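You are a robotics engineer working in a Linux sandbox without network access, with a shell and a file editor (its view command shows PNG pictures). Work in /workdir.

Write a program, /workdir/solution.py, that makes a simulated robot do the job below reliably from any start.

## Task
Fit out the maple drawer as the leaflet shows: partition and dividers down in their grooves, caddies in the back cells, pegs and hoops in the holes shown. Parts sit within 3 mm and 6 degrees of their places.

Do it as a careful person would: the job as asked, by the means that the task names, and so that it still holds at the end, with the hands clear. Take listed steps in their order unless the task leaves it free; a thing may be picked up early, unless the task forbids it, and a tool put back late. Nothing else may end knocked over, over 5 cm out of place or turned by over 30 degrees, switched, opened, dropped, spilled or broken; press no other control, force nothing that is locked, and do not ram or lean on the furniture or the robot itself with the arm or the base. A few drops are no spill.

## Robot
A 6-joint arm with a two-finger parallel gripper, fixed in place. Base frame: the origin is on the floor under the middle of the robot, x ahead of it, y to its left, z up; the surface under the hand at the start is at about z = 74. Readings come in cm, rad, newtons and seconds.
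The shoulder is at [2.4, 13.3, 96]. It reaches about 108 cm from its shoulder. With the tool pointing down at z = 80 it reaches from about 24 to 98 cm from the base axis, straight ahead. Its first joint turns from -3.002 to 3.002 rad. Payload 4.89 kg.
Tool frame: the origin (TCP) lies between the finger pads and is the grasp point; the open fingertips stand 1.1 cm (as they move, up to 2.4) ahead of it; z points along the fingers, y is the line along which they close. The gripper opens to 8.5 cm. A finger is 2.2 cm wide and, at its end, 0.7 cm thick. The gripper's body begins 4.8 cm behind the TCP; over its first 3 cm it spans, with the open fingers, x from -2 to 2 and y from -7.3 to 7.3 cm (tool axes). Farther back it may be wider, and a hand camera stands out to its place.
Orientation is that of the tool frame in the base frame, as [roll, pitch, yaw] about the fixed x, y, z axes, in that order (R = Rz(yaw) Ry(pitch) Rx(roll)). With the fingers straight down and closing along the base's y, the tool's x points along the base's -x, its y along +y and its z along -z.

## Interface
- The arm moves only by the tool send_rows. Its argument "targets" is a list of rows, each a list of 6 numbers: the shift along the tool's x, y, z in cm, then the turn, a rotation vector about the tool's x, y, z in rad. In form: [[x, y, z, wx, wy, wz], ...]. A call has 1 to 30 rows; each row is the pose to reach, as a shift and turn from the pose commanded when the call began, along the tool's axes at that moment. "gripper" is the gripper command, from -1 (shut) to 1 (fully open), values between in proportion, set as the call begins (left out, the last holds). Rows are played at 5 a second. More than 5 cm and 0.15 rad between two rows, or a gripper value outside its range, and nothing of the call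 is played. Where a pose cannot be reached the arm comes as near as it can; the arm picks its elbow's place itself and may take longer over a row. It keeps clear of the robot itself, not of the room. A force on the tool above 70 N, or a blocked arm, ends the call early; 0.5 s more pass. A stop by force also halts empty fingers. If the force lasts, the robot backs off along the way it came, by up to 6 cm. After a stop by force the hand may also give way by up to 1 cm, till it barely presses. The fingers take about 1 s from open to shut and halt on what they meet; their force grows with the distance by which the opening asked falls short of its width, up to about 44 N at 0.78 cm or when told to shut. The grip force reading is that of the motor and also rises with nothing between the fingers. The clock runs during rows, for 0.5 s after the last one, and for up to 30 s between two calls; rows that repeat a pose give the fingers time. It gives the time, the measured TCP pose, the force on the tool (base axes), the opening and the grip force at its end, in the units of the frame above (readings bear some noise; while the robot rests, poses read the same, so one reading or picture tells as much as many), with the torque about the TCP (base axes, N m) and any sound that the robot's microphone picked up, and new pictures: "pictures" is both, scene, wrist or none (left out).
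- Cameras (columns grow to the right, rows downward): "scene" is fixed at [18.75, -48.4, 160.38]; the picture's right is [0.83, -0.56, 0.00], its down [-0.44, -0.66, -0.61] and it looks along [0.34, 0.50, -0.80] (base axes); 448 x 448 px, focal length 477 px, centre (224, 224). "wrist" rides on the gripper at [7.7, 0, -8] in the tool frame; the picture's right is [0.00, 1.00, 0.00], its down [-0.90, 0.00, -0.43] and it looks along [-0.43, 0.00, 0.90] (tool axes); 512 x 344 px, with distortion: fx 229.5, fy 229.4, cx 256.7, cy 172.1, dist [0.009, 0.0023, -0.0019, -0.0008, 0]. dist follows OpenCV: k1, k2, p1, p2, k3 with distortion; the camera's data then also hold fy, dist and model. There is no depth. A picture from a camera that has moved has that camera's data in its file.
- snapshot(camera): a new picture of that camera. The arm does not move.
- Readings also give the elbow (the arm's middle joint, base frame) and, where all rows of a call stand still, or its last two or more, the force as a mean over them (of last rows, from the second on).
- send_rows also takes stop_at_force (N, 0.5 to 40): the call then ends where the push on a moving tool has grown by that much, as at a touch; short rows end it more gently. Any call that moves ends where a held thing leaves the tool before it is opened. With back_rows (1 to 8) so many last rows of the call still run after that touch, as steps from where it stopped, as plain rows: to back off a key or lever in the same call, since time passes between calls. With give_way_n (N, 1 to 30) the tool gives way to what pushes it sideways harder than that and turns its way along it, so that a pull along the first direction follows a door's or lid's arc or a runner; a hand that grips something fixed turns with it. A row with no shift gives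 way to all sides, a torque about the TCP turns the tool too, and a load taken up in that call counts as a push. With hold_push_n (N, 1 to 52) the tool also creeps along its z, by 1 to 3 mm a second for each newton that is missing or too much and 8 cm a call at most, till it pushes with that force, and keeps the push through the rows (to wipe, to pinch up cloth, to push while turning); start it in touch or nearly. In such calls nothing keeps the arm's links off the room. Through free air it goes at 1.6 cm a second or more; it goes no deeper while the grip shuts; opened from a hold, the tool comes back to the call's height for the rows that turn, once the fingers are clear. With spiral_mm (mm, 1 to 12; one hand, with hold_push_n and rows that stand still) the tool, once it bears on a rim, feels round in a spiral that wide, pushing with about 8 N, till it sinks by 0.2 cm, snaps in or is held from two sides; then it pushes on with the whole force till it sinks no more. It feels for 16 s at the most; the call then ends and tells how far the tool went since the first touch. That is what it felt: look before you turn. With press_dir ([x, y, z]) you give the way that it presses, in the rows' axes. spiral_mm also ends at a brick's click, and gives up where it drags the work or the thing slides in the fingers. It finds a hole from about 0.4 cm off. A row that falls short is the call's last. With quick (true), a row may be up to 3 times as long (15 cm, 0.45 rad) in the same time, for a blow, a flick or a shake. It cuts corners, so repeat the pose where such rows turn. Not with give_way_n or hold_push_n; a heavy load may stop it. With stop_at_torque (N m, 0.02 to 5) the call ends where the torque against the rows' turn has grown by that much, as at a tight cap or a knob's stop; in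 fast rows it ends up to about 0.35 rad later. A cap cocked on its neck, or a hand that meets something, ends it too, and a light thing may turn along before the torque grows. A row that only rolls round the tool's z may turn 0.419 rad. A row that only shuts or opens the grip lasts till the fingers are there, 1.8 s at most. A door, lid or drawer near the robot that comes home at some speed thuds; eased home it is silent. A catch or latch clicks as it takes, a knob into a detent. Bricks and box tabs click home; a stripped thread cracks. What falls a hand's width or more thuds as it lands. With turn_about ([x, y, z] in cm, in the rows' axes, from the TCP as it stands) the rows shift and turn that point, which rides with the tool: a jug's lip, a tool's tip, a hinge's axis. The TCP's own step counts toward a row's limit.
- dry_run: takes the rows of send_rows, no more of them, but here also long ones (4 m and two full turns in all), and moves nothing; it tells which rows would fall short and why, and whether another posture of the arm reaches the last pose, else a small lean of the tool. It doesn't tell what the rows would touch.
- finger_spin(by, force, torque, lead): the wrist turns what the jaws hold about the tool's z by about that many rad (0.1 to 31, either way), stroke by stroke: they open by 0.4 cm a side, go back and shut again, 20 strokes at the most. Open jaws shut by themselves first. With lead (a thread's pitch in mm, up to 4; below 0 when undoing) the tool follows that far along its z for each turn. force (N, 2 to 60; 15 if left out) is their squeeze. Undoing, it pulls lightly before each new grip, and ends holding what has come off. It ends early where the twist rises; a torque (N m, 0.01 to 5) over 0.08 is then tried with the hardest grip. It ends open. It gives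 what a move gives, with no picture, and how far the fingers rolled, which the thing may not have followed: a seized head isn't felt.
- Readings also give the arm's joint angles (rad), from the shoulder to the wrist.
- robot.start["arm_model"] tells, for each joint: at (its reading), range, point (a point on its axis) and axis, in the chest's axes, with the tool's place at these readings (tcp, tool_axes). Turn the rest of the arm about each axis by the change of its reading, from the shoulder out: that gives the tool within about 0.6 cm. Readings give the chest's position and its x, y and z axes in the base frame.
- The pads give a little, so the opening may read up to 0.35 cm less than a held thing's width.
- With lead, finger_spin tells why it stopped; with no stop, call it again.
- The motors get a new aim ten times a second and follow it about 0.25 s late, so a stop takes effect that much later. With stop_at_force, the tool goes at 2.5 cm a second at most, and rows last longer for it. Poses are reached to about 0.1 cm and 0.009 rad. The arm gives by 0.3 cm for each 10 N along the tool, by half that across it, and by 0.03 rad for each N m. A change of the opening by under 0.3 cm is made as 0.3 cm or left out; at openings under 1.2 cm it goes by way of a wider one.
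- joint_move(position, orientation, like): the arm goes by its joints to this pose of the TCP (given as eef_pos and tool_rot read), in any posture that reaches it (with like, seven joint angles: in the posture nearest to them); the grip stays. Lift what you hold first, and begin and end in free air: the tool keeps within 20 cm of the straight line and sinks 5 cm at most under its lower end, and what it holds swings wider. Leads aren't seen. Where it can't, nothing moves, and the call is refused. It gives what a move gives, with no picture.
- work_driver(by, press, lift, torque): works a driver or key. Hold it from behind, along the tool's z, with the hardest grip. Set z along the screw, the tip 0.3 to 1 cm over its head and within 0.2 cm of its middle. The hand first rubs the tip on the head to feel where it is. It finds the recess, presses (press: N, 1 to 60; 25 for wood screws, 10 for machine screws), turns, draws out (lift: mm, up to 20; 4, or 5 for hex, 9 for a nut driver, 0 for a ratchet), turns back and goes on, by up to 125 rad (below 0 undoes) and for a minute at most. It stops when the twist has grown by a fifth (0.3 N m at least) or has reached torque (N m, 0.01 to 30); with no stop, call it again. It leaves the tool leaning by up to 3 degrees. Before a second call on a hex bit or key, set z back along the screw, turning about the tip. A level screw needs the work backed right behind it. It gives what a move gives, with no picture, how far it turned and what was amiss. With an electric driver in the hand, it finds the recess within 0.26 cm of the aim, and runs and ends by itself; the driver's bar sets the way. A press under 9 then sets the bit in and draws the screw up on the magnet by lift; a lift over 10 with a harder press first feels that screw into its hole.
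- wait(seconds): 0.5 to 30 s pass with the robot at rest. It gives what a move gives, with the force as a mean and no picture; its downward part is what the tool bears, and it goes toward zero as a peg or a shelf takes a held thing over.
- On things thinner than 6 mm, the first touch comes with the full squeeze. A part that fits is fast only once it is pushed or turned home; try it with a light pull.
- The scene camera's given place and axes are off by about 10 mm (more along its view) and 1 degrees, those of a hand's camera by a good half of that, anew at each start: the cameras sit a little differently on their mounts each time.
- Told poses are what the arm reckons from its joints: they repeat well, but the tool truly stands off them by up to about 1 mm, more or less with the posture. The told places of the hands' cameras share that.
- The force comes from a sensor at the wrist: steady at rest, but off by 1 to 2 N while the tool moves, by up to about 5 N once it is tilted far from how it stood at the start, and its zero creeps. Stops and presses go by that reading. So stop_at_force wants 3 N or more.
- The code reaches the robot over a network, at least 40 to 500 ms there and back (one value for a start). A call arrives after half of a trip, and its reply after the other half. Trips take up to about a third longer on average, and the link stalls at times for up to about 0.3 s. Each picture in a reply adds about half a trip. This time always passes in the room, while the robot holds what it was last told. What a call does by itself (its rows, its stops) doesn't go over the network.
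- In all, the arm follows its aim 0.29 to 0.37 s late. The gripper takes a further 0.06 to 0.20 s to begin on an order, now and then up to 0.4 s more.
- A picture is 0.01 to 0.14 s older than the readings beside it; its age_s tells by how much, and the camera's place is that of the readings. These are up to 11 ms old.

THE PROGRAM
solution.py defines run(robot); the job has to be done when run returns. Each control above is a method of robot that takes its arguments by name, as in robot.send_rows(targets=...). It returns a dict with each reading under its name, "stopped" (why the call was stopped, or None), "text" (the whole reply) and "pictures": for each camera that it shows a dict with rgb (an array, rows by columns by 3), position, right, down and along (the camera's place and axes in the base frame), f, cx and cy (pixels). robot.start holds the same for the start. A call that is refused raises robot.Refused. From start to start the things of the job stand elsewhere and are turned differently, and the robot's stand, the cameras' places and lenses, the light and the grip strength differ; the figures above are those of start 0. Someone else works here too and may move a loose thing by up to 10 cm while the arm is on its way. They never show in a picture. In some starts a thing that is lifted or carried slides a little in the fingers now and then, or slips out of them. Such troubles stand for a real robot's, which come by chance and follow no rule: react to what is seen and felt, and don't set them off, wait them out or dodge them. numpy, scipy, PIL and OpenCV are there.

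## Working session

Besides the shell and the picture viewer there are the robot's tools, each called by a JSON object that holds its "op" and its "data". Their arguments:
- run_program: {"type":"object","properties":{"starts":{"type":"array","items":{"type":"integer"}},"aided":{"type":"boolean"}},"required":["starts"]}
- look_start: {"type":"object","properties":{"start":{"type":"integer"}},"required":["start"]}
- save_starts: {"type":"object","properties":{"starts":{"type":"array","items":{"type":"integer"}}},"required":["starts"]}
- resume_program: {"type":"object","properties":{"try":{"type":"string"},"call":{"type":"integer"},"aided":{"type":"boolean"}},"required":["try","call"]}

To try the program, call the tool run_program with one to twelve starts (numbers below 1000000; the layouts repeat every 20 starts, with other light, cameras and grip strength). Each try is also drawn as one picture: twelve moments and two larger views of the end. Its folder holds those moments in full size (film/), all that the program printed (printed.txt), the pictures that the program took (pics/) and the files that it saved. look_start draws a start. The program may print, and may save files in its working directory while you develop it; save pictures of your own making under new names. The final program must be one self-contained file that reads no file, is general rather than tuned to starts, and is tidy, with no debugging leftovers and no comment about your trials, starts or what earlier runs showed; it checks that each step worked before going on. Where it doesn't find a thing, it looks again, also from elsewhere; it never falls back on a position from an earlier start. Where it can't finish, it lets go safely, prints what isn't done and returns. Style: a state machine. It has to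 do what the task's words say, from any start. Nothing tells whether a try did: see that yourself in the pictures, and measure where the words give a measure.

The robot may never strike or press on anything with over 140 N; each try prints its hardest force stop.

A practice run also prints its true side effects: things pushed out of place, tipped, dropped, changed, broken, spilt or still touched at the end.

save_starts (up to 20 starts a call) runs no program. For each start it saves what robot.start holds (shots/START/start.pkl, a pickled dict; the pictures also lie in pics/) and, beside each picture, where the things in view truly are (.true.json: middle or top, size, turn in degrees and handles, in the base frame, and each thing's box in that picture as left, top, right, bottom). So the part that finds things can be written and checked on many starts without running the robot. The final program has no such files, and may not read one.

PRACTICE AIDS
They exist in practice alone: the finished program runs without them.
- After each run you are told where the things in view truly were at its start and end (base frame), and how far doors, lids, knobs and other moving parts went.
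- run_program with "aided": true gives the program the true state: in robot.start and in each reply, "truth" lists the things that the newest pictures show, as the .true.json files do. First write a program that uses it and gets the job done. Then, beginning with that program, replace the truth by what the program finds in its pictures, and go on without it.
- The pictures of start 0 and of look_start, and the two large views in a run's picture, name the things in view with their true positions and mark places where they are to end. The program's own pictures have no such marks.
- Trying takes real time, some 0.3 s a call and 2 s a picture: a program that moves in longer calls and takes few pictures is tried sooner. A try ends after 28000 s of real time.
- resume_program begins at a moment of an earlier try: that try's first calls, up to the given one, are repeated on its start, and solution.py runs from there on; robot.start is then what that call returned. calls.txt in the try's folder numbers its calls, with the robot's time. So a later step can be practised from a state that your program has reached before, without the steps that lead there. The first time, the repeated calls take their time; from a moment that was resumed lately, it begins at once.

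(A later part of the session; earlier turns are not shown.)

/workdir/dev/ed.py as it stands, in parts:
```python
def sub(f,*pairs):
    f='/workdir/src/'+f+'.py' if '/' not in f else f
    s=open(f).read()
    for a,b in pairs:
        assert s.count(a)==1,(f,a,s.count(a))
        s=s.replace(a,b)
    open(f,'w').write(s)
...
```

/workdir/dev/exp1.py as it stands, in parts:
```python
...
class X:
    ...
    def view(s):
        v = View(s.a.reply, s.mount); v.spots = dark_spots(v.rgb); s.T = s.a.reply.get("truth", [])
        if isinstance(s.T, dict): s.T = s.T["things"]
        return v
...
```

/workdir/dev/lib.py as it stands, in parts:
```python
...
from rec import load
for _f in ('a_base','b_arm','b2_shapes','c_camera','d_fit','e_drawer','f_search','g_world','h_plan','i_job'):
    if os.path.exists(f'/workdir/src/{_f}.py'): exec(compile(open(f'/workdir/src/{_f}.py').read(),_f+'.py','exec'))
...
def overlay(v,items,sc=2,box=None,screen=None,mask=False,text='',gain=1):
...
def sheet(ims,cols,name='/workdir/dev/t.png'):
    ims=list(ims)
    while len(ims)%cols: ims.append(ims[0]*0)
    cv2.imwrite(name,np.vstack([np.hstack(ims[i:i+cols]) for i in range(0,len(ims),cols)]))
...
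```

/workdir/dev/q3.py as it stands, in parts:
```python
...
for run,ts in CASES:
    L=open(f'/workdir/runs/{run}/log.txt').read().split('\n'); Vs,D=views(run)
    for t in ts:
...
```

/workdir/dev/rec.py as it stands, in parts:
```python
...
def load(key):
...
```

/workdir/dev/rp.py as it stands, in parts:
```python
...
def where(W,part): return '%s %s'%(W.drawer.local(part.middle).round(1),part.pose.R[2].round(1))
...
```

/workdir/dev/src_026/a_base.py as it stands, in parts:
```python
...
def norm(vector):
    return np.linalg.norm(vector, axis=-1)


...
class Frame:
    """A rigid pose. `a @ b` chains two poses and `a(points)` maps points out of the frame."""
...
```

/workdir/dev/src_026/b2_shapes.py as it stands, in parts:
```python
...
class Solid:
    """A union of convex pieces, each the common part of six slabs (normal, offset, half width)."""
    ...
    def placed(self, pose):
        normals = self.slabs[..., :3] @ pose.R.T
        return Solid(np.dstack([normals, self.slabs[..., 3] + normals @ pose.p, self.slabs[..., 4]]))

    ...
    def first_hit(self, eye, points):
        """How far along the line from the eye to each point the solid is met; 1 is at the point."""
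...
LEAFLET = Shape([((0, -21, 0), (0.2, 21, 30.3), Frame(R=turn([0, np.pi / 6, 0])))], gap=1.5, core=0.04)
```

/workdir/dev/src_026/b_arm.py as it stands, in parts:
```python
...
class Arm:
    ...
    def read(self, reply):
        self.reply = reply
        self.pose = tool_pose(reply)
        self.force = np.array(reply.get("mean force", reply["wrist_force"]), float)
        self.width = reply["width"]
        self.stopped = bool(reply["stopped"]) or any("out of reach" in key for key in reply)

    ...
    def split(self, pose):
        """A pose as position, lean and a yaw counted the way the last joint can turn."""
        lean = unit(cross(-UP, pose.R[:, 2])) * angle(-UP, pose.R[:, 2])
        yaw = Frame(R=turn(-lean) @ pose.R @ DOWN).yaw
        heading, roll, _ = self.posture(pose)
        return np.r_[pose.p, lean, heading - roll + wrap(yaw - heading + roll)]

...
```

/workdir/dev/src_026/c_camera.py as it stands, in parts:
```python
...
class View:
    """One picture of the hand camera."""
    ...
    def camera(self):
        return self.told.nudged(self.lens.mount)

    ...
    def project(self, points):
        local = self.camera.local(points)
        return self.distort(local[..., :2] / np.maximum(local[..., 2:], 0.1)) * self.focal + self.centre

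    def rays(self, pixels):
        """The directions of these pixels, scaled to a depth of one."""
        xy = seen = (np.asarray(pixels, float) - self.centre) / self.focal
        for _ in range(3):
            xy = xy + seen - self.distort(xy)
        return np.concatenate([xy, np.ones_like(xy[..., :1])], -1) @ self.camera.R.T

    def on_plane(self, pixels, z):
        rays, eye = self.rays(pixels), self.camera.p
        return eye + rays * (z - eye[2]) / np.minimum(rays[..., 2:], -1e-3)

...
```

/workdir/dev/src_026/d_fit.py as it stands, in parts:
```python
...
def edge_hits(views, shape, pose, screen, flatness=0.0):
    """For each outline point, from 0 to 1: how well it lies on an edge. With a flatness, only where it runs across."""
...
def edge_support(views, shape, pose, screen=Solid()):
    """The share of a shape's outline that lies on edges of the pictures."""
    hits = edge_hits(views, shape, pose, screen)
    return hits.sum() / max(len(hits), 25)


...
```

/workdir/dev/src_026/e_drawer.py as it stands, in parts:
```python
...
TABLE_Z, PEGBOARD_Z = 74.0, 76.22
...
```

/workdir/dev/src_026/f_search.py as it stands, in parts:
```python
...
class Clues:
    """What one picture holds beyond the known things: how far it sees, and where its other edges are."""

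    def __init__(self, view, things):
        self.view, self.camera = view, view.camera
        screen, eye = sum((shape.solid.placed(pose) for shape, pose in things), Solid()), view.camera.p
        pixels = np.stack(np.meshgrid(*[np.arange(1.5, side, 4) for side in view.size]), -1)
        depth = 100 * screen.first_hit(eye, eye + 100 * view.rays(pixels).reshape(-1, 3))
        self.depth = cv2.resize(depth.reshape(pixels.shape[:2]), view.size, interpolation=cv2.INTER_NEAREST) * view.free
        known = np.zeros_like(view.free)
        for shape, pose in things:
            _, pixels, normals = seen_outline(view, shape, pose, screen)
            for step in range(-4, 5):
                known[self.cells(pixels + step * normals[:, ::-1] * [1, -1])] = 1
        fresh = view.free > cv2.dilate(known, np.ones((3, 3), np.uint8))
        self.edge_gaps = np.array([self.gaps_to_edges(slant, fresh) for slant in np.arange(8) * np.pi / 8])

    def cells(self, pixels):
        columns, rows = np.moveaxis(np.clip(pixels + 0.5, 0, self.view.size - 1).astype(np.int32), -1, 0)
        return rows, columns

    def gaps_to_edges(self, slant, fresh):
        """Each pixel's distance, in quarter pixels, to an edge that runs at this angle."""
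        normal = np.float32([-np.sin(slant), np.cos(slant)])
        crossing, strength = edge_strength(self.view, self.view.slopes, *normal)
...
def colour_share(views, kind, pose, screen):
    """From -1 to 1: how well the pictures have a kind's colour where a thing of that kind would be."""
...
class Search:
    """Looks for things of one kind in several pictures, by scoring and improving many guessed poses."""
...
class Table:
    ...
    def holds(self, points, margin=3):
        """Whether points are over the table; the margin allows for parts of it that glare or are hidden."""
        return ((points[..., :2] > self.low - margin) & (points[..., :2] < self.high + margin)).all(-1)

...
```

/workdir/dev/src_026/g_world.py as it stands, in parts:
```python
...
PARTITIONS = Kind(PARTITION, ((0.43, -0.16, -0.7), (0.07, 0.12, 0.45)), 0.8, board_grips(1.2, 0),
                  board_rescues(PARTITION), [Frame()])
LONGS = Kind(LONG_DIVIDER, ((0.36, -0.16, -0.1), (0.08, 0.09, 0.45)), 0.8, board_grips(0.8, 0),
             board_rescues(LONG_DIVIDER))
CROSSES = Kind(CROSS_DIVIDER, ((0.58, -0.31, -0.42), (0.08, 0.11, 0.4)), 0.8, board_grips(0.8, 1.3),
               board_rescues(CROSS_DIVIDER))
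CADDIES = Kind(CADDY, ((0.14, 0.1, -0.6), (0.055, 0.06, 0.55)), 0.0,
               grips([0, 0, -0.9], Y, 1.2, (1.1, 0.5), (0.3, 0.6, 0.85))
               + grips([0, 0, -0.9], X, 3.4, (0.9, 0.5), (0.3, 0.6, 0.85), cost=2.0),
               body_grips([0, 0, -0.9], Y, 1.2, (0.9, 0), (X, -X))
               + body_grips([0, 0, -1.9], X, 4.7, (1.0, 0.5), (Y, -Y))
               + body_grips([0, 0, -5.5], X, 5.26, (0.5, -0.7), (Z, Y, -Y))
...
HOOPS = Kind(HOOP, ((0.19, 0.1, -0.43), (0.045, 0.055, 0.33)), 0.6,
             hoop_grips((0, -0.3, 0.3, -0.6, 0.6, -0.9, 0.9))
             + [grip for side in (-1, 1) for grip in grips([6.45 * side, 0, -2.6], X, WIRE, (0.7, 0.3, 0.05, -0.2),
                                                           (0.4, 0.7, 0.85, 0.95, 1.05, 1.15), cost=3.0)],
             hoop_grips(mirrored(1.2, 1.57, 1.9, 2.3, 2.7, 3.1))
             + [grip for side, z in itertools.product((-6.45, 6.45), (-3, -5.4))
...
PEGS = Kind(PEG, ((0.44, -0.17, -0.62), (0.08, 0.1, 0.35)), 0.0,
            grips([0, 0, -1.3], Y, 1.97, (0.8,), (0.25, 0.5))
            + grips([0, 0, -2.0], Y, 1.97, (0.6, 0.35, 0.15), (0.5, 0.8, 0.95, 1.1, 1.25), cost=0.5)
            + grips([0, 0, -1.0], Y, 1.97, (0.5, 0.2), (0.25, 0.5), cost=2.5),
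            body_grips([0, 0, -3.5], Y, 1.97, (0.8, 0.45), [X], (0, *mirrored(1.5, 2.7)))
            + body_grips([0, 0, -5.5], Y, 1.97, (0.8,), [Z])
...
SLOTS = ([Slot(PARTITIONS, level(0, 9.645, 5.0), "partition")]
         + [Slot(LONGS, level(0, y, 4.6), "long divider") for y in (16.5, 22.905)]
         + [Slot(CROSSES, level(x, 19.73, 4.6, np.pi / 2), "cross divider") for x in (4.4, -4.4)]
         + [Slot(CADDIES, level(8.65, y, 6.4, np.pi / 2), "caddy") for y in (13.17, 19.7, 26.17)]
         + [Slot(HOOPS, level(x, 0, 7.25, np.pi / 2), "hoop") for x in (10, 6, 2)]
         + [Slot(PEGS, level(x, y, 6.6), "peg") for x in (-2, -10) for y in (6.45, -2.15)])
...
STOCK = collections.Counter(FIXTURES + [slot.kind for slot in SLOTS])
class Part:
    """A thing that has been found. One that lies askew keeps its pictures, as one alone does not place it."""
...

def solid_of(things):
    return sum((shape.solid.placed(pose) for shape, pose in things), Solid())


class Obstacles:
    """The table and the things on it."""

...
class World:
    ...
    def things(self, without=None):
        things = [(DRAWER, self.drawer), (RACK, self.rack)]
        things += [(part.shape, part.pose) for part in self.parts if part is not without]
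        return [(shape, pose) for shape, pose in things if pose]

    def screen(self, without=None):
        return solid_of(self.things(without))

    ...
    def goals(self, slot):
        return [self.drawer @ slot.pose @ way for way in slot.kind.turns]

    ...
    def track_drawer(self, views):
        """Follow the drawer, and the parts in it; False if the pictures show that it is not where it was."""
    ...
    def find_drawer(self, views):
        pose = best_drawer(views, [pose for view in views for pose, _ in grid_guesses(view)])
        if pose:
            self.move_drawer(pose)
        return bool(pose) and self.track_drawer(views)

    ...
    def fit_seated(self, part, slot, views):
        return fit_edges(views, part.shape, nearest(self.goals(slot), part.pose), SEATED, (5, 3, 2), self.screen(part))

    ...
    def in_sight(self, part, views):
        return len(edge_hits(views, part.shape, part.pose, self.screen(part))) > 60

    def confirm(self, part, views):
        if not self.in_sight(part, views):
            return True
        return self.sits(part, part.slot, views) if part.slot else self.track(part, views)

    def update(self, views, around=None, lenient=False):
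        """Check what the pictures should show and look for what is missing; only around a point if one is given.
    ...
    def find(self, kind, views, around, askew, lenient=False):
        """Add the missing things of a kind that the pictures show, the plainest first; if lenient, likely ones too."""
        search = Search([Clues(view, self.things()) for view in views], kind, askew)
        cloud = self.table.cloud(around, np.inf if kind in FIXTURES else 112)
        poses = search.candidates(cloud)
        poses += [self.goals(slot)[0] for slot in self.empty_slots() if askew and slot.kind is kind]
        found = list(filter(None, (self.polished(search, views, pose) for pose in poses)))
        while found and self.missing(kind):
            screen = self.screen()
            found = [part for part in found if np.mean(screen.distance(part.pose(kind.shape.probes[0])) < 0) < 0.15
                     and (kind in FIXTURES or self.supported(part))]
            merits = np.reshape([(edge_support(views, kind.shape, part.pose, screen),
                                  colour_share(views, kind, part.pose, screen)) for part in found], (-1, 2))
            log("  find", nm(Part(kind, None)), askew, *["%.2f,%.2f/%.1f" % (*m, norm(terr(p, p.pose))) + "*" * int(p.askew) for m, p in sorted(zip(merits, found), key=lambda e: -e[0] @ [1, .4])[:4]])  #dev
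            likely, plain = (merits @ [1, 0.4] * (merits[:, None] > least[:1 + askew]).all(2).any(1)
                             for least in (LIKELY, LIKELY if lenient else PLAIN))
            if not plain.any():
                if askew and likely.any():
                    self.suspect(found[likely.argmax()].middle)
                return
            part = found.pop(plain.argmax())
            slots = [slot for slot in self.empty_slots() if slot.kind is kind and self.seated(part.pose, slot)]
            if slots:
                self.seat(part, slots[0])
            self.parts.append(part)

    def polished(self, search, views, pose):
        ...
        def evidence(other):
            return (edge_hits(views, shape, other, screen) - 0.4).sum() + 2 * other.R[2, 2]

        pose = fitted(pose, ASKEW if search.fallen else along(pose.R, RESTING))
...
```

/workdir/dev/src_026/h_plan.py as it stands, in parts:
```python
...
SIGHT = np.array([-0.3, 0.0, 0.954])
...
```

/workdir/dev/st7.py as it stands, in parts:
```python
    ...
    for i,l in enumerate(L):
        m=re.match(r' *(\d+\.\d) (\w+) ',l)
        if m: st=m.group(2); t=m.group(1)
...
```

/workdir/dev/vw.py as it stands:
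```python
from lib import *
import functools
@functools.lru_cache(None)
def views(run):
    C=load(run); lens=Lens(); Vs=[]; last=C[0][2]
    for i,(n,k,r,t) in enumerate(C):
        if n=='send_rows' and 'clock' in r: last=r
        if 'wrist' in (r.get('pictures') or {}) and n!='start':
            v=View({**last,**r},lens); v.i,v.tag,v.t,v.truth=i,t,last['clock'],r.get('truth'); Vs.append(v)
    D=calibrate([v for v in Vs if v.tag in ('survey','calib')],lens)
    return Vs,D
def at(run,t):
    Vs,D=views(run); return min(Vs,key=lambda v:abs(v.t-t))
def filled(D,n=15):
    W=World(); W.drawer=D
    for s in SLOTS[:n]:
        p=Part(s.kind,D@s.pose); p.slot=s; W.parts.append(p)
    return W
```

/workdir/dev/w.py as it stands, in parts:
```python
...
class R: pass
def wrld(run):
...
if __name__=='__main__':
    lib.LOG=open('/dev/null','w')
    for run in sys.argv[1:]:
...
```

```bash
cd /workdir; cat src/b2_shapes.py
```

```text
# ------------------------------------------------------------------------------ shapes

def across(axis):
    """Two unit vectors at right angles to an axis and to each other."""
    first = unit(cross(axis, np.eye(3)[np.argmin(np.abs(axis))]))
    return first, cross(axis, first)


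def spaced(start, end, gap, inset=0.0):
    """Points along a line, at most `gap` apart, that keep `inset` away from its ends."""
    start, end = np.array(start, float), np.array(end, float)
    length = norm(end - start)
    inset = min(inset, 0.3 * length)
    count = int(np.ceil((length - 2 * inset) / gap)) + 1
    return start + np.linspace(inset, length - inset, max(count, 2))[:, None] * unit(end - start)


def scattered(points, count):
    """The indices of so many points that lie far apart."""
    chosen, gaps = [], norm(points - points.mean(0))
    for _ in range(count):
        chosen.append(gaps.argmax())
        gaps = np.minimum(gaps, norm(points - points[chosen[-1]]))
    return chosen


class Solid:
    """A union of convex pieces, each the common part of six slabs (normal, offset, half width)."""

    def __init__(self, slabs=np.zeros((0, 6, 5))):
        self.slabs = np.asarray(slabs, np.float32)

    def __add__(self, other):
        return Solid(np.concatenate([self.slabs, other.slabs]))

    def placed(self, pose):
        normals = self.slabs[..., :3] @ pose.R.T
        return Solid(np.dstack([normals, self.slabs[..., 3] + normals @ pose.p, self.slabs[..., 4]]))

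    def heights(self, points):
        flat = np.reshape(points, (-1, 3)).astype(np.float32)
        normals = self.slabs[..., :3].transpose(1, 0, 2)
        return normals @ flat.T - self.slabs[..., 3].T[..., None]

    def gaps(self, points):
        """A lower bound of each piece's distance to each point; negative inside."""
        return (np.abs(self.heights(points)) - self.slabs[..., 4].T[..., None]).max(0)

    def distance(self, points):
        return self.gaps(points).min(0, initial=99.0)

    def near(self, point, radius):
        return Solid(self.slabs[self.gaps(point)[:, 0] < radius])

    def first_hit(self, eye, points):
        """How far along the line from the eye to each point the solid is met; 1 is at the point."""
        start, hits = self.heights(eye), []
        for batch in np.array_split(points, 1 + len(points) * len(self.slabs) // 40000):
            slope = self.heights(batch) - start
            slope[np.abs(slope) < 1e-6] = 1e-6
            middle, half = -start / slope, (self.slabs[..., 4].T[..., None] - 0.03) / np.abs(slope)
            enter, leave = (middle - half).max(0), (middle + half).min(0)
            hits.append(np.where((enter < leave) & (enter > 0.03), enter, 9.0).min(0, initial=9.0))
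        return np.concatenate(hits)


class Shape:
    """Boxes (low corner, high corner[, pose]) and rods (end, end, radius) that make one body.

    gap: the spacing of points on its edges; core: how deep its colour is sure; pivot: the middle of its thick part;
    radii: about how far it reaches from each of its axes.
    """

    def __init__(self, boxes=(), rods=(), gap=0.45, core=0.2, pivot=None):
        self.core = core
        slabs, edges, skin, self.rods, self.corners = [], [], [], [], []
        for low, high, *pose in boxes:
            pose = pose[0] if pose else Frame()
            middle, half = pose(np.add(low, high) / 2), np.abs(np.subtract(high, low)) / 2
            slabs.append([[*n, n @ middle, h] for n, h in zip(pose.R.T, half)] * 2)
            self.corners.append(pose(list(itertools.product(*zip(low, high)))))
            for axis, signs in itertools.product(range(3), itertools.product((-1, 1), repeat=2)):
                along, first, second = np.roll(pose.R.T, -axis, 0)
                length, *sides = np.roll(half, -axis)
                first, second = first * signs[0], second * signs[1]
                corner = middle + first * sides[0] + second * sides[1]
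                ends = corner - along * length, corner + along * length
                edges += [[point, along, first, second] for point in spaced(*ends, gap, 0.15)]
            ticks = [np.linspace(a, b, 2 + int(abs(b - a) / 1.3)) for a, b in zip(low, high)]
            grid = np.stack(np.meshgrid(*ticks), -1).reshape(-1, 3)
            skin += list(pose(grid[((grid == low) | (grid == high)).any(1)]))
        for start, end, radius in rods:
            start, end = np.array(start, float), np.array(end, float)
            axis, middle = unit(end - start), (start + end) / 2
            first, second = across(axis)
            spokes = [first * np.cos(a) + second * np.sin(a) for a in np.arange(20) * np.pi / 10]
            slabs.append([[*axis, axis @ middle, norm(end - start) / 2]]
                         + [[*n, n @ middle, 0.97 * radius] for n in spokes[:10:2]])
            for centre, out in ((start, -axis), (end, axis)):
                edges += [[centre + radius * n, cross(axis, n), n, out] for n in spokes if radius > 0.5]
            skin += [p + radius * n for p in spaced(start, end, max(0.6, radius))
                     for n in spokes[::2 if radius > 0.5 else 5]]
            self.rods.append((spaced(start, end, gap, 0.2), axis, radius))
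        self.solid = Solid(slabs)
        point, along, first, second = np.array(edges).transpose(1, 0, 2)
        sharp = ((self.solid.distance(point + 0.06 * (first - second)) > 0)
                 & (self.solid.distance(point + 0.06 * (second - first)) > 0))
        self.edges = point[sharp], along[sharp]
        self.skin = np.array(skin)
        self.middle, self.size = (self.skin.min(0) + self.skin.max(0)) / 2, np.ptp(self.skin, axis=0)
        self.foot, self.pivot = self.middle - self.size[2] / 2 * UP, np.array(pivot or self.middle)
        self.radii = norm(self.size * (1 - np.eye(3))) / 3

    def turned(self, axes):
        """The pose that turns the shape about its pivot."""
        return Frame(self.pivot - axes @ self.pivot, axes)

    def lying(self, axes):
        """The pose with these axes that has the shape's middle over the origin and its lowest point at zero."""
        return Frame(-axes @ self.middle - ((self.skin - self.middle) @ axes[2]).min() * UP, axes)

    def probes(self):
        """A few points deeper in the shape than its core, and a few on its edges and wires with their directions."""
        random = np.random.default_rng(0)
        cloud = self.middle + self.size * random.uniform(-0.5, 0.5, (6000, 3))
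        wires = [(line, np.tile(axis, (len(line), 1))) for line, axis, radius in self.rods if radius < 0.5]
        points, directions = map(np.concatenate, zip(self.edges, *wires))
        chosen = scattered(points, 40)
        inner = cloud[self.solid.distance(cloud) < -self.core]
        return inner[scattered(inner, 20)], points[chosen], directions[chosen]

    def outline(self, eye):
        """Points on the edges and contours seen from the eye, and their directions."""
        points, directions = [self.edges[0]], [self.edges[1]]
        for line, axis, radius in self.rods:
            ray = cross(axis, cross(eye - line[0], axis))
            lean = min(radius / max(norm(ray), 1e-6), 1.0)
            for side in (-1, 1):
                points.append(line + radius * (side * np.sqrt(1 - lean ** 2) * cross(axis, unit(ray))
                                               + lean * unit(ray)))
                directions.append(np.tile(axis, (len(line), 1)))
        points, directions = np.concatenate(points), np.concatenate(directions)
        seen = self.solid.first_hit(eye, points) >= 1
        return points[seen], directions[seen]


def blocks(xs, ys, zs):
    """Boxes for all combinations of the spans (from, to, from, to, ...) along the three axes."""
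    spans = [list(zip(cuts[::2], cuts[1::2])) for cuts in (xs, ys, zs)]
    return [tuple(zip(*box)) for box in itertools.product(*spans)]


def mirrored(*cuts):
    return [-cut for cut in cuts[::-1]] + list(cuts)


def strut(start, end, half_x, half_width):
    """A box between two points (y, z) of the tool's closing plane."""
    (y0, z0), (y1, z1) = start, end
    pose = Frame([0, y0, z0], turn([np.arctan2(z1 - z0, y1 - y0), 0, 0]))
    return (-half_x, -0.3, -half_width), (half_x, np.hypot(y1 - y0, z1 - z0) + 0.3, half_width), pose


@functools.lru_cache(None)
def hand_shape(width):
    """The gripper, the camera and the wrist in the tool frame."""
    tip, half = tip_reach(width), width / 2
    boxes = [((7.0, -1.8, -12.0), (10.4, 1.8, -8.0)), ((3.0, -0.9, -13.5), (8.0, 0.9, -10.0)),
             ((-5.9, -2.0, -12.0), (-3.0, 2.0, -7.4)), ((-2.0, -3.7, -8.0), (2.0, 3.7, -4.8))]
    for side in (-1, 1):
        joint, knuckle = (side * (half + 2.5), tip - 5.1), (side * (5.5 + 0.085 * width), -6.3 - 0.28 * width)
        boxes += [((-1.1, side * half, tip - 3.8), (1.1, side * (half + 0.72), tip)),
                  strut((side * (half + 0.7), tip - 2.7), joint, 1.1, 0.55), strut(joint, knuckle, 1.4, 0.65),
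                  strut((side * (half + 0.8), tip - 4.4), (side * 1.3, -7.7), 2.0, 0.7)]
    return Shape(boxes, [((0, 0, -7.3), (0, 0, -19), 4.0), ((0, 0, -19), (0, 0, -29), 5.0)], gap=9.0)


# Each part's frame has its origin in the middle of its top or handle, z up.
PARTITION = Shape(blocks(mirrored(13), (-0.6, 0.2), (-6, 0)) + blocks(mirrored(3.93, 4.87, 13), (0.2, 0.6), (-6, 0)))
LONG_DIVIDER = Shape(blocks(mirrored(13), mirrored(0.4), (-5.6, -2.8))
                     + blocks(mirrored(3.93, 4.87, 13), mirrored(0.4), (-2.8, 0)))
CROSS_DIVIDER = Shape(blocks(mirrored(9.8), mirrored(0.4), (-2.8, 0))
                      + blocks(mirrored(2.73, 3.67, 9.8), mirrored(0.4), (-5.6, -2.8)))
CADDY = Shape(blocks(mirrored(2.63), mirrored(3.38, 3.63), (-7.4, -3.6))
              + blocks(mirrored(2.38, 2.63), mirrored(3.63), (-7.4, -3.6))
              + blocks(mirrored(2.63), mirrored(3.63), (-7.4, -7.1))
              + blocks(mirrored(2.35), mirrored(0.2), (-7.2, -1.75))
              + blocks(mirrored(1.7), mirrored(0.53), (-1.75, -0.05)), gap=0.35, core=0.06)
HOOP = Shape(rods=[((-2.2, 0, 0), (2.2, 0, 0), 0.73)] + [
    ((s * a[0], 0, a[1]), (s * b[0], 0, b[1]), radius) for s in (-1, 1) for a, b, radius in (
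        ((2.2, 0), (5.2, 0), 0.23), ((5.2, 0), (6.08, -0.37), 0.23), ((6.08, -0.37), (6.45, -1.25), 0.23),
        ((6.45, -1.25), (6.45, -6.97), 0.23), ((6.45, -6.97), (6.45, -7.22), 0.76),
        ((6.45, -7.22), (6.45, -8.12), 0.25))], gap=0.35, core=0.35, pivot=(0, 0, 0))
HOOP_PINS = np.array([(-6.45, 0, -8.12), (6.45, 0, -8.12)])
PEG = Shape(rods=[((0, 0, -0.25), (0, 0, -0.85), 0.8), ((0, 0, -0.65), (0, 0, -6.56), 0.98),
                  ((0, 0, -6.56), (0, 0, -7.5), 0.3)], gap=0.3, core=0.35, pivot=(0, 0, -3.4))

RIM = 5.08
DRAWER = Shape(blocks(mirrored(13.21), (-8.96, 29.75), (-2.2, -1)) + blocks(mirrored(12.51), (-8.96, 8.98), (-1, 0))
               + blocks(mirrored(14.01), (-10.45, -8.96, 29.75, 30.54), (-2.2, RIM))
               + blocks(mirrored(13.21, 14.01), (-8.96, 29.75), (-2.2, RIM))
               + blocks(mirrored(12.51, 13.21), (-8.96, 9.01, 10.28, 16.06, 16.94, 22.46, 23.34, 29.07), (-1, RIM))
               + blocks(mirrored(3.96, 4.83, 13.21), (29.07, 29.75), (-1, RIM))
               + blocks((-15.82, -14.01), (-11.39, 31.49), (-2.2, 6.22)), gap=0.8)
HOLES = np.array([(4.0 * (row - 2.5), 4.3 * (column - 1.5), 0) for row in range(6) for column in range(4)])
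RACK = Shape(blocks(mirrored(8.5), mirrored(10.4), (0, 0.8))
             + blocks(mirrored(6.1, 7.9), mirrored(0.57, 3.63, 4.77, 7.83, 8.97, 10.4), (0.8, 2.3)), gap=0.8)
HOOP_BOARD = Shape(blocks(mirrored(9.8), mirrored(9.8), (0, 1.5)), gap=0.8)
LEAFLET = Shape([((0, -21, 0), (0.2, 21, 30.3), Frame(R=turn([0, np.pi / 6, 0])))], gap=1.5, core=0.04)
```

```bash
cd /workdir/runs; for d in 01[89]_* 02[0-6]_*; do awk -v d=$d '/^ *[0-9]+\.[0-9] /{t=$1; st=$2} /find .* True/{ if(st=="search"||st=="review"){k=$2; if(!(t k in s)){s[t k]=1; c[k]++}}} END{o=""; for(k in c) o=o" "k":"c[k]; if(o!="") print d,o}' $d/log.txt; done; ls /workdir/dev/cache
```

```text
018_start120  cross:3 long:1
018_start121  cross:1 partition:1 long:2 caddy:1
018_start122  cross:1 partition:1 long:4
018_start123  long:2 peg:1
019_start125  cross:2
019_start127  caddy:13
019_start131  hoop:2
019_start132  caddy:1
020_start136  caddy:5 peg:1
020_start137  caddy:5 hoop:5 peg:2
020_start138  caddy:2 hoop:2
020_start139  caddy:2 hoop:3 peg:6
020_start140  caddy:3 hoop:1 peg:1
020_start141  caddy:1 hoop:6 peg:1
021_start142  cross:2 long:2 caddy:5 hoop:4 peg:8
021_start143  caddy:1 hoop:3 peg:2
021_start144  caddy:1 hoop:2
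021_start145  peg:1
021_start146  caddy:1 hoop:24 peg:6
021_start147  hoop:4 peg:4
021_start148  caddy:1 hoop:7 peg:1
021_start149  caddy:1 hoop:2 peg:1
022_start150  cross:1
022_start151  peg:1
022_start153  peg:1
022_start154  partition:1
022_start156  cross:2
022_start157  caddy:1
022_start158  caddy:1
023_start163  long:8 hoop:12 peg:9
023_start164  peg:3
023_start167  long:1
023_start168  partition:1 hoop:1 peg:2
023_start169  hoop:1
024_start170  partition:1
024_start171  long:2
024_start172  cross:3 partition:3
024_start173  long:1
024_start174  cross:1 partition:1 long:6
024_start175  cross:2
025_start179  peg:2
025_start181  caddy:5
025_start182  hoop:1
026_start188  caddy:9 hoop:4 peg:1
026_start189  caddy:1 hoop:4 peg:1
026_start190  caddy:3 hoop:1 peg:4
026_start191  hoop:1
026_start192  caddy:1 hoop:2 peg:3
026_start193  caddy:1 hoop:8
009_start40.pkl
009_start41.pkl
009_start42.pkl
009_start43.pkl
009_start44.pkl
009_start45.pkl
009_start46.pkl
009_start47.pkl
015_start77.pkl
018_start121.pkl
018_start122.pkl
019_start124.pkl
019_start125.pkl
019_start126.pkl
019_start127.pkl
019_start128.pkl
019_start129.pkl
019_start130.pkl
019_start131.pkl
019_start132.pkl
019_start133.pkl
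019_start134.pkl
019_start135.pkl
020_start136.pkl
020_start137.pkl
020_start138.pkl
020_start139.pkl
020_start140.pkl
020_start141.pkl
022_start155.pkl
026_start188.pkl
026_start193.pkl
cola.pkl
colb.pkl
drops0.pkl
drops1.pkl
dropsG.pkl
old
st1.pkl
st4.pkl
```

```bash
cd /workdir/dev; mkdir -p cache/cases; cat > mkcases.py <<'E'
from w import *
import re
lib.LOG=open('/dev/null','w')
K=list(STOCK)
NAMES={'caddy':CADDIES,'hoop':HOOPS,'peg':PEGS,'long':LONGS,'cross':CROSSES,'partition':PARTITIONS}
def events(run):
    out=[]; cur=None
    for line in open(f'/workdir/runs/{run}/log.txt'):
        m=re.match(r' *(\d+\.\d) (\w+)',line)
        if m:
            if cur and cur['kinds']: cur['t1']=float(m[1]); out.append(cur)
            cur=dict(t0=float(m[1]),kinds={}) if m[2] in('search','review') else None
        m=re.match(r' *find (\w+) True(.*)',line)
        if m and cur is not None: cur['kinds'].setdefault(m[1],m[2].strip())
    return out
for run in sys.argv[1:]:
    f=f'cache/cases/{run}.pkl'
    if os.path.exists(f): continue
    t=time.time()
    try:
        W0,P=wrld(run); Vs,D=views(run); cases=[]; drawer=W0.drawer
        for e in events(run):
            V=[v for v in Vs if e['t0']+.05<v.t<=e['t1']+.05 and v.tag in('search','review')]
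            if not 3<len(V)<6: continue
            for v in V: v.lens=W0.lens
            W=copy.copy(W0); W.drawer=drawer; W.parts=[Part(p.kind,p.pose) for p in W0.parts]
            if not W.track_drawer(V): W.find_drawer(V)
            drawer=W.drawer
            for s in SLOTS:
                p=Part(s.kind,W.goals(s)[0]); p.slot=s; W.parts.append(p)
            for rep in range(2):
                for p in list(W.parts):
                    if W.in_sight(p,V):
                        sc=W.screen(p); pose=W.fit_seated(p,p.slot,V) if p.slot else p.pose
                        ok=W.confirm(p,V)
                        if ok and p.slot and p.kind is CADDIES and colour_share(V,CADDIES,pose,sc)<-0.6: ok=False
                        if not ok: W.parts.remove(p)
            A=np.array([np.eye(3)-np.outer(d,d) for d in (v.tool.R@SIGHT for v in V)]); pt=np.linalg.solve(A.sum(0),sum(a@v.camera.p for a,v in zip(A,V)))
            vs=[]
            for v in V:
                d={k:x for k,x in v.__dict__.items() if k in('rgb','width','focal','centre','dist','size','t')}; d['tool']=(v.tool.p,v.tool.R); d['told']=(v.told.p,v.told.R); vs.append(d)
                for k in('free','slopes','spots','colours'): v.__dict__.pop(k,None)
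            cases.append(dict(run=run,t0=e['t0'],kinds=e['kinds'],views=vs,point=pt,drawer=(W.drawer.p,W.drawer.R),parts=[(K.index(p.kind),p.pose.p,p.pose.R,[i for i,s in enumerate(SLOTS) if s is p.slot]) for p in W.parts]))
        pickle.dump(cases,open(f,'wb')); print(run,len(cases),'%.0f'%(time.time()-t),flush=True)
    except Exception as ex: print(run,'FAILED',repr(ex),flush=True)
    views.cache_clear()
E
export OMP_NUM_THREADS=1 OPENBLAS_NUM_THREADS=1
(nohup python mkcases.py 026_start188 026_start189 026_start190 026_start191 026_start192 026_start193 025_start179 025_start181 025_start182 023_start163 023_start164 023_start168 023_start169 019_start127 019_start131 019_start132 020_start136 020_start137 020_start138 020_start139 020_start140 020_start141 021_start142 021_start143 021_start144 021_start146 021_start147 021_start148 021_start149 022_start157 022_start158 > mk1.txt 2>&1 &) ; sleep 100; cat mk1.txt; free -m
```

```text
026_start188 11 24
026_start189 5 42
               total        used        free      shared  buff/cache   available
Mem:            3984         838        2529          13         860        3146
Swap:              0           0           0
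```

{"op": "run_program", "data": {"starts": [194,195,196]}}

```text
start 194: the program ran to its end; ended at 825 s after 421 calls; force stops 0; side effects: none; picture: runs/027_start194/film.png
truly, at the start (base frame, cm): maple drawer box middle [61.5, 14.7, 78.3], turned -87.0 degrees; grooved partition middle [67.5, 41.1, 77.8], turned 0.0 degrees; long divider middle [67.5, 45.3, 77.6], turned 0.0 degrees; cross divider middle [67.5, 53.7, 77.6], turned 0.0 degrees; long divider middle [67.5, 49.5, 77.6], turned 0.0 degrees; cross divider middle [67.5, 57.9, 77.6], turned 0.0 degrees; plate peg middle [49.9, -20.5, 77.7], turned -124.0 degrees; plate peg middle [57.7, -19.7, 77.7], turned 123.0 degrees; plate peg middle [58.8, -15.3, 77.7], turned 83.0 degrees; plate peg middle [54.8, -14.9, 77.7], turned -41.0 degrees; lid hoop middle [71.0, -19.0, 79.1], turned -90.0 degrees; lid hoop middle [76.0, -19.0, 79.1], turned -90.0 degrees; lid hoop middle [81.0, -19.0, 79.1], turned -90.0 degrees; lift-out caddy middle [53.5, -39.9, 77.7], turned -151.0 degrees; lift-out caddy middle [64.2, -36.1, 77.7], turned 33.0 degrees; lift-out caddy middle [53.3, -27.8, 77.7], turned 0.0 degrees
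truly, at the end (base frame, cm): maple drawer box middle [61.5, 14.7, 78.3], turned -87.0 degrees; grooved partition middle [63.4, 14.4, 78.2], turned 3.0 degrees; long divider middle [63.1, 21.3, 78.0], turned 3.0 degrees; cross divider middle [67.3, 24.7, 78.0], turned 93.0 degrees; long divider middle [62.8, 27.7, 78.0], turned 3.0 degrees; cross divider middle [58.6, 24.3, 78.0], turned 93.0 degrees; plate peg middle [53.9, 2.2, 79.0], turned -100.0 degrees; plate peg middle [53.5, 10.8, 79.0], turned 143.0 degrees; plate peg middle [61.5, 11.1, 79.0], turned 135.0 degrees; plate peg middle [61.9, 2.5, 79.0], turned -34.0 degrees; lid hoop middle [69.8, 5.0, 79.8], turned -88.0 degrees; lid hoop middle [73.8, 5.2, 79.8], turned -87.0 degrees; lid hoop middle [65.8, 4.8, 79.8], turned -87.0 degrees; lift-out caddy middle [71.3, 31.3, 78.9], turned -88.0 degrees; lift-out caddy middle [71.5, 24.9, 78.9], turned 93.0 degrees; lift-out caddy middle [71.9, 18.3, 78.9], turned -87.0 degrees
All parts sit in their places.

start 195: the program ran to its end; ended at 640 s after 347 calls; force stops 0; side effects: none; picture: runs/027_start195/film.png
truly, at the start (base frame, cm): maple drawer box middle [61.0, 20.1, 78.3], turned -86.0 degrees; grooved partition middle [62.5, 46.1, 77.8], turned 0.0 degrees; long divider middle [62.5, 50.3, 77.6], turned 0.0 degrees; cross divider middle [62.5, 58.7, 77.6], turned 0.0 degrees; long divider middle [62.5, 54.5, 77.6], turned 0.0 degrees; cross divider middle [62.5, 62.9, 77.6], turned 0.0 degrees; plate peg middle [49.4, -28.4, 77.7], turned 84.0 degrees; plate peg middle [82.0, -5.7, 77.7], turned -4.0 degrees; plate peg middle [56.8, -13.4, 77.7], turned 123.0 degrees; plate peg middle [66.7, -27.5, 75.0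], turned 151.0 degrees; lid hoop middle [66.0, -14.0, 79.1], turned -90.0 degrees; lid hoop middle [71.0, -14.0, 79.1], turned -90.0 degrees; lid hoop middle [76.0, -14.0, 79.1], turned -90.0 degrees; lift-out caddy middle [89.9, -6.4, 77.7], turned 15.0 degrees; lift-out caddy middle [46.3, -14.4, 77.7], turned -90.0 degrees; lift-out caddy middle [68.0, -33.2, 77.7], turned -53.0 degrees
truly, at the end (base frame, cm): maple drawer box middle [61.0, 20.1, 78.3], turned -86.0 degrees; grooved partition middle [62.9, 19.8, 78.2], turned 4.0 degrees; long divider middle [62.4, 26.7, 78.0], turned 4.0 degrees; cross divider middle [66.6, 30.1, 78.0], turned 94.0 degrees; long divider middle [62.0, 33.0, 78.0], turned 4.0 degrees; cross divider middle [57.8, 29.6, 78.0], turned 94.0 degrees; plate peg middle [53.1, 15.9, 79.0], turned 115.0 degrees; plate peg middle [61.7, 7.8, 79.0], turned 58.0 degrees; plate peg middle [61.1, 16.4, 79.0], turned 79.0 degrees; plate peg middle [53.7, 7.3, 79.0], turned 68.0 degrees; lid hoop middle [65.5, 10.3, 79.8], turned -86.0 degrees; lid hoop middle [69.5, 10.6, 79.8], turned -86.0 degrees; lid hoop middle [73.5, 10.9, 79.8], turned -86.0 degrees; lift-out caddy middle [71.3, 23.9, 78.9], turned 94.0 degrees; lift-out caddy middle [70.9, 30.5, 78.9], turned -86.0 degrees; lift-out caddy middle [70.4, 36.9, 78.9], turned -86.0 degrees
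All parts sit in their places.

start 196: the program ran to its end; ended at 695 s after 364 calls; force stops 0; side effects: none; picture: runs/027_start196/film.png
truly, at the start (base frame, cm): maple drawer box middle [56.9, 5.0, 78.3], turned -92.0 degrees; grooved partition middle [57.5, 31.1, 77.8], turned 0.0 degrees; long divider middle [57.5, 35.3, 77.6], turned 0.0 degrees; cross divider middle [57.5, 43.7, 77.6], turned 0.0 degrees; long divider middle [57.5, 39.5, 77.6], turned 0.0 degrees; cross divider middle [57.5, 47.9, 77.6], turned 0.0 degrees; plate peg middle [36.7, -10.4, 77.7], turned -41.0 degrees; plate peg middle [84.9, -24.9, 77.7], turned -84.0 degrees; plate peg middle [76.5, 2.4, 77.7], turned -109.0 degrees; plate peg middle [78.8, -19.5, 77.7], turned 5.0 degrees; lid hoop middle [61.0, -29.0, 79.1], turned -90.0 degrees; lid hoop middle [66.0, -29.0, 79.1], turned -90.0 degrees; lid hoop middle [71.0, -29.0, 79.1], turned -90.0 degrees; lift-out caddy middle [44.1, -23.0, 77.7], turned -86.0 degrees; lift-out caddy middle [45.2, -31.8, 77.7], turned 73.0 degrees; lift-out caddy middle [48.5, -41.8, 77.7], turned -118.0 degrees
truly, at the end (base frame, cm): maple drawer box middle [56.9, 5.0, 78.3], turned -92.0 degrees; grooved partition middle [58.7, 4.5, 78.2], turned -2.0 degrees; long divider middle [58.9, 11.3, 78.0], turned -2.0 degrees; cross divider middle [63.5, 14.4, 78.0], turned 88.0 degrees; long divider middle [59.2, 17.7, 78.0], turned -2.0 degrees; cross divider middle [54.7, 14.6, 78.0], turned 88.0 degrees; plate peg middle [56.3, -7.2, 79.0], turned -36.0 degrees; plate peg middle [48.3, -6.9, 79.0], turned -71.0 degrees; plate peg middle [56.6, 1.3, 79.0], turned -45.0 degrees; plate peg middle [48.7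, 1.7, 79.0], turned 10.0 degrees; lid hoop middle [64.4, -5.4, 79.8], turned -93.0 degrees; lid hoop middle [68.4, -5.5, 79.8], turned -92.0 degrees; lid hoop middle [60.4, -5.2, 79.8], turned -92.0 degrees; lift-out caddy middle [67.6, 7.6, 78.9], turned -92.0 degrees; lift-out caddy middle [67.8, 14.2, 78.9], turned 88.0 degrees; lift-out caddy middle [68.0, 20.6, 78.9], turned -92.0 degrees
All parts sit in their places.
```

```bash
cd /workdir/dev; cat mk1.txt; pgrep -f mkcases
```

```text
026_start188 11 24
026_start189 5 42
026_start190 7 50
026_start191 1 31
026_start192 6 43
026_start193 7 15
025_start179 2 33
025_start181 5 56
025_start182 1 43
023_start163 25 77
023_start164 3 36
023_start168 4 37
023_start169 1 31
019_start127 9 23
019_start131 2 4
019_start132 1 4
020_start136 4 11
020_start137 10 31
020_start138 4 12
020_start139 11 25
020_start140 5 11
020_start141 8 19
021_start142 12 63
021_start143 5 41
021_start144 2 31
021_start146 19 68
021_start147 6 39
021_start148 9 43
021_start149 4 35
022_start157 1 29
022_start158 1 27
```

```bash
cd /workdir/dev; cat > cs.py <<'E'
from w import *
lib.LOG=open('/dev/null','w')
K=list(STOCK)
NAMES={'caddy':CADDIES,'hoop':HOOPS,'peg':PEGS,'long':LONGS,'cross':CROSSES,'partition':PARTITIONS}
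def cases(runs=None):
    for f in sorted(glob.glob('/workdir/dev/cache/cases/*.pkl')):
        if runs and not any(r in f for r in runs): continue
        for c in pickle.load(open(f,'rb')): yield c
def build(c):
    W,P=wrld(c['run']); W.drawer=Frame(*c['drawer']); W.parts=[]
    for k,p,R_,s in c['parts']:
        q=Part(K[k],Frame(p,R_)); q.slot=SLOTS[s[0]] if s else None; W.parts.append(q)
    V=[]
    for d in c['views']:
        v=View.__new__(View); v.__dict__.update(d); v.tool=Frame(*d['tool']); v.told=Frame(*d['told']); v.lens=W.lens; V.append(v)
    return W,V
def key(c,name): return '%s@%d:%s'%(c['run'][:3]+'_'+c['run'][-3:],c['t0'],name)
def found(W,V,c,kind,lenient=False,n=1):
    W=copy.copy(W); W.parts=list(W.parts); W.lost=[]; m=len(W.parts)
    W.missing=lambda k: n-(len(W.parts)-m)
    W.find(kind,V,c['point'],True,lenient)
    out=[]
    for p in W.parts[m:]:
        sc=W.screen(p); out.append((p.pose.p,p.pose.R,edge_support(V,kind.shape,p.pose,sc),float(colour_share(V,kind,p.pose,sc))))
    return out
E
cat > b1.py <<'E'
# b1.py TAG PART NPARTS [kinds] : run the fallen search on all cases
from cs import *
tag,part,parts=sys.argv[1],int(sys.argv[2]),int(sys.argv[3]); kinds=sys.argv[4].split(',') if len(sys.argv)>4 else NAMES
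only=set(open(sys.argv[5]).read().split()) if len(sys.argv)>5 else None
out={}; i=0
for c in cases():
    for name in c['kinds']:
        if name not in kinds or only and key(c,name) not in only: continue
        i+=1
        if i%parts!=part: continue
        W,V=build(c); t=time.time(); out[key(c,name)]=found(W,V,c,NAMES[name],True),time.time()-t
pickle.dump(out,open(f'cache/b_{tag}_{part}.pkl','wb'))
E
export OMP_NUM_THREADS=1 OPENBLAS_NUM_THREADS=1
time (python b1.py old 0 2 hoop,caddy,peg & python b1.py old 1 2 hoop,caddy,peg; wait)
```

```text
real	6m34.307s
user	12m21.470s
sys	0m3.486s
```

```bash
cd /workdir/dev; cat ed.py; python - <<'E'
exec(open('ed.py').read())
sub('f_search',
('''    """What one picture holds beyond the known things: how far it sees, and where its other edges are."""

    def __init__(self, view, things):
        self.view, self.camera = view, view.camera
        screen, eye = sum((shape.solid.placed(pose) for shape, pose in things), Solid()), view.camera.p
        pixels = np.stack(np.meshgrid(*[np.arange(1.5, side, 4) for side in view.size]), -1)
        depth = 100 * screen.first_hit(eye, eye + 100 * view.rays(pixels).reshape(-1, 3))
        self.depth = cv2.resize(depth.reshape(pixels.shape[:2]), view.size, interpolation=cv2.INTER_NEAREST) * view.free
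''','''    """What one picture holds beyond the known things: how far it sees, and where its other edges are.

    Given the table, it leaves out what lies beyond that, and the leaflet with its figures.
    """

    def __init__(self, view, things, table=None):
        self.view, self.camera = view, view.camera
        screen, eye = solid_of(things), view.camera.p
        pixels = np.stack(np.meshgrid(*[np.arange(1.5, side, 4) for side in view.size]), -1)
        ends = eye + 100 * view.rays(pixels).reshape(-1, 3)
        depth = 100 * screen.first_hit(eye, ends)
        if table:
            leaflet = 100 * solid_of(thing for thing in things if thing[0] is LEAFLET).first_hit(eye, ends)
            depth *= np.where(depth < 100, depth < leaflet - 0.01, table.holds(view.on_plane(pixels, TABLE_Z), 0).flat)
        self.depth = cv2.resize(depth.reshape(pixels.shape[:2]), view.size, interpolation=cv2.INTER_NEAREST) * view.free
'''))
sub('g_world',('''def solid_of(things):
    return sum((shape.solid.placed(pose) for shape, pose in things), Solid())


''',''),
('''Search([Clues(view, self.things()) for view in views], kind, askew)''','''Search([Clues(view, self.things(), askew and self.table) for view in views], kind, askew)'''),
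('''            return (edge_hits(views, shape, other, screen) - 0.4).sum() + 2 * other.R[2, 2]
''','''            sunk = max(TABLE_Z - 0.25 - other(shape.skin)[:, 2].min(), 0)
            return (edge_hits(views, shape, other, screen) - 0.4 - 0.1 * sunk).sum() + 2 * other.R[2, 2]
'''))
sub('b2_shapes',('''class Shape:
''','''def solid_of(things):
    return sum((shape.solid.placed(pose) for shape, pose in things), Solid())


class Shape:
'''))
E
export OMP_NUM_THREADS=1 OPENBLAS_NUM_THREADS=1
cat > b2.py <<'E'
import sys,pickle,glob,numpy as np
np.set_printoptions(precision=1,suppress=True)
def L(tag):
    o={}
    for f in glob.glob(f'cache/b_{tag}_*.pkl'): o.update(pickle.load(open(f,'rb')))
    return o
T=[L(t) for t in sys.argv[1:]]
same=0
for k in sorted(T[-1]):
    r=[t[k][0][0] if k in t and t[k][0] else None for t in T]
    if all(x is None for x in r): continue
    if all(x is not None and np.linalg.norm(x[0]-r[0][0])<1.0 and x[2]>0.52 for x in r if True) : same+=1; continue
    print('%-20s'%k,' | '.join('%-46s'%('-' if x is None else '%s %s %.2f %.2f'%(x[0],x[1][2],x[2],x[3])) for x in r))
print(same,len(T[-1]),[round(np.mean([v[1] for v in t.values()]),1) for t in T])
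E
time (python b1.py m1 0 2 hoop,caddy,peg & python b1.py m1 1 2 hoop,caddy,peg; wait); python b2.py old m1
```

```text
def sub(f,*pairs):
    f='/workdir/src/'+f+'.py' if '/' not in f else f
    s=open(f).read()
    for a,b in pairs:
        assert s.count(a)==1,(f,a,s.count(a))
        s=s.replace(a,b)
    open(f,'w').write(s)
def cut(f,a,b,new):
    f='/workdir/src/'+f+'.py' if '/' not in f else f
    s=open(f).read(); assert s.count(a)==1,(a,s.count(a)); i=s.index(a); j=s.index(b,i+1) if b else len(s)
    open(f,'w').write(s[:i]+new+s[j:])
019_127@338:caddy    -                                              | [55.7  4.2 78.9] [-1.  0.  0.] 0.72 0.29      
019_127@357:caddy    -                                              | [55.7  4.2 78.9] [-1.  0. -0.] 0.67 0.44      
019_127@431:caddy    -                                              | [55.7  4.3 78.9] [ 1. -0.  0.] 0.72 0.28      
019_127@474:caddy    -                                              | [55.7  4.3 78.8] [-1.  0. -0.] 0.68 0.44      
019_127@551:caddy    -                                              | [55.7  4.3 78.9] [-1.  0.  0.] 0.70 0.30      
019_127@591:caddy    -                                              | [55.7  4.2 78.9] [ 1. -0.  0.] 0.68 0.35      
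019_127@666:caddy    -                                              | [55.7  4.3 78.9] [ 1. -0.  0.] 0.69 0.28      
020_136@1579:caddy   -                                              | [62.5 -5.7 78.9] [-1. -0.  0.] 0.64 -0.06     
020_137@1003:hoop    [ 58.3 -24.3  76.4] [ 0.  1. -0.] 0.58 0.85    | -                                             
020_137@1143:hoop    -                                              | [ 58.3 -24.4  76.3] [ 0.  1. -0.] 0.54 0.58   
020_137@340:caddy    -                                              | [48.2  2.5 78.9] [ 1.  0. -0.] 0.74 0.22      
020_137@443:caddy    -                                              | [48.1  2.5 78.9] [ 1.  0. -0.] 0.73 0.19      
020_137@535:caddy    -                                              | [52.4 -0.9 78.8] [-1. -0. -0.] 0.77 0.25      
020_137@876:hoop     [61.5 -0.9 83.9] [-0.1 -0.1  1. ] 0.61 0.81    | [57.4  0.3 83.9] [ 0.1 -0.1  1. ] 0.67 0.72   
020_139@828:peg      [ 34.2 -27.8  74.5] [ 0.  0. -1.] 0.85 0.84    | [48.5 -5.9 83.8] [-0. -0.  1.] 0.80 0.88      
021_142@2134:caddy   -                                              | [89.2 26.1 79.9] [0.2 1.  0. ] 0.76 0.61      
021_142@2800:peg     [84.4 13.7 79.8] [-0.9  0.   0.3] 0.55 0.79    | -                                             
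021_142@2821:peg     [84.5 28.3 80.3] [-1.  -0.   0.2] 0.97 0.00    | -                                             
021_142@2909:peg     [61.1 10.6 82.6] [-0.1  0.1  1. ] 0.73 0.45    | -                                             
021_142@2959:peg     [87.1 11.1 77. ] [-1.  -0.  -0.2] 0.78 0.00    | -                                             
021_142@311:caddy    -                                              | [ 59.5 -24.   76. ] [ 0.   0.7 -0.7] 0.68 0.38
021_142@3375:caddy   -                                              | [89.4 27.2 79.5] [-0.3  0.9  0.2] 0.64 0.64   
021_146@1494:hoop    [71.3 -1.  77. ] [-0.  1. -0.] 0.57 0.87       | [66.6 -0.7 84.5] [0. 0. 1.] 0.57 0.88         
021_146@1817:hoop    [85.4  2.8 74.4] [-0.1 -0.5 -0.8] 0.61 0.00    | -                                             
021_146@2026:hoop    [57.9 -0.7 77. ] [-0. -1. -0.] 0.58 0.79       | [71.2 -1.  77. ] [-0.  1. -0.] 0.58 0.90      
021_146@2086:hoop    [71.3 -1.  77. ] [-0.  1. -0.] 0.59 0.86       | [57.9 -0.7 77. ] [ 0.  1. -0.] 0.59 0.86      
021_147@1469:peg     -                                              | [75.6 -8.1 82.3] [-0.6  0.   0.8] 0.47 0.91   
021_147@1492:peg     [75.6 -8.1 82.3] [-0.6  0.   0.8] 0.51 0.96    | -                                             
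021_148@1098:peg     [ 71.3 -16.3  75. ] [-1.  0.  0.] 0.47 0.57    | -                                             
021_148@276:caddy    -                                              | [62.1 -7.  84.4] [0.8 0.  0.6] 0.61 0.48      
023_163@2192:hoop    [67.4 -0.6 83.5] [-0.   0.1  1. ] 0.55 0.94    | [65.1 -8.  82.9] [-0.3  0.5  0.8] 0.64 0.89   
023_163@2669:peg     [82.1 17.9 75.5] [-1.   0.   0.1] 0.96 0.00    | -                                             
023_163@2792:peg     [83.6 18.2 79.3] [-1.   0.  -0.3] 0.53 1.00    | -                                             
023_163@2869:peg     [83.6 18.4 80.4] [-0.9  0.   0.3] 0.49 0.85    | -                                             
023_163@2934:peg     [83.6 19.7 79.3] [-1.  -0.  -0.1] 0.50 0.84    | -                                             
023_164@1022:peg     -                                              | [75.9  3.3 77. ] [-1.  -0.  -0.1] 0.50 0.79   
023_164@1043:peg     -                                              | [75.9  3.3 77.2] [-1. -0.  0.] 0.51 0.68      
023_168@1802:peg     [64.3 17.1 77.2] [-1. -0. -0.] 0.74 0.83       | [64.4 16.5 78.6] [-1.  -0.   0.2] 0.47 0.73   
026_188@2056:caddy   -                                              | [60.  -6.6 81.5] [-0.   1.   0.3] 0.63 0.49   
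026_188@3138:caddy   -                                              | [59.4 -6.3 81.9] [ 0.  -0.9  0.4] 0.60 0.36   
026_188@3407:caddy   [ 46.5 -21.9  80.8] [ 0.1 -0.9  0.5] 0.38 0.59 | [59.3 -6.3 81.9] [-0.  -0.9  0.4] 0.63 0.23   
026_188@3602:caddy   -                                              | [59.3 -6.4 81.9] [-0.   0.9  0.4] 0.63 0.20   
026_189@477:hoop     -                                              | [73.3 12.2 76.3] [ 0.  -1.   0.2] 0.44 0.97   
026_189@830:hoop     [90.6  7.1 74.4] [-0.   0.9 -0.4] 0.64 0.37    | -                                             
026_192@1122:peg     [49.9 19.2 77.1] [-1. -0. -0.] 0.65 0.80       | -                                             
026_193@324:caddy    -                                              | [95.9 17.7 78.5] [ 1.  -0.2  0.2] 0.82 0.62   
026_193@877:hoop     [92.   5.1 77.6] [-0.2 -1.   0.1] 0.53 0.75    | -                                             
136 198 [np.float64(3.8), np.float64(4.2)]
real	7m21.752s
user	13m47.362s
sys	0m3.080s
```

```bash
cd /workdir/dev; cat > b3.py <<'E'
# b3.py TAG key... : draw results
from cs import *
R_={}
for f in glob.glob(f'cache/b_{sys.argv[1]}_*.pkl'): R_.update(pickle.load(open(f,'rb')))
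ims=[]
for k in sys.argv[2:]:
    name=k.split(':')[1]
    c=next(c for c in cases([k[:3]+'_start'+k[4:7]]) if key(c,name)==k); W,V=build(c); sh=NAMES[name].shape
    r=R_[k][0]; items=[(sh,Frame(*x[:2])) for x in r]; ctr=items[0][1](sh.middle) if items else c['point']
    for v in V[:4]:
        px=v.project(ctr); ims.append(overlay(v,items,sc=1,box=(px[0]-128,px[1]-100,256,200) if 0<px[0]<512 and 0<px[1]<344 else (128,72,256,200),screen=W.screen(),text=k,gain=1.3))
sheet(ims,4)
E
python b3.py m1 021_142@2134:caddy 026_193@324:caddy 019_127@338:caddy 026_189@477:hoop 021_142@311:caddy
```

```text
(no output)
```

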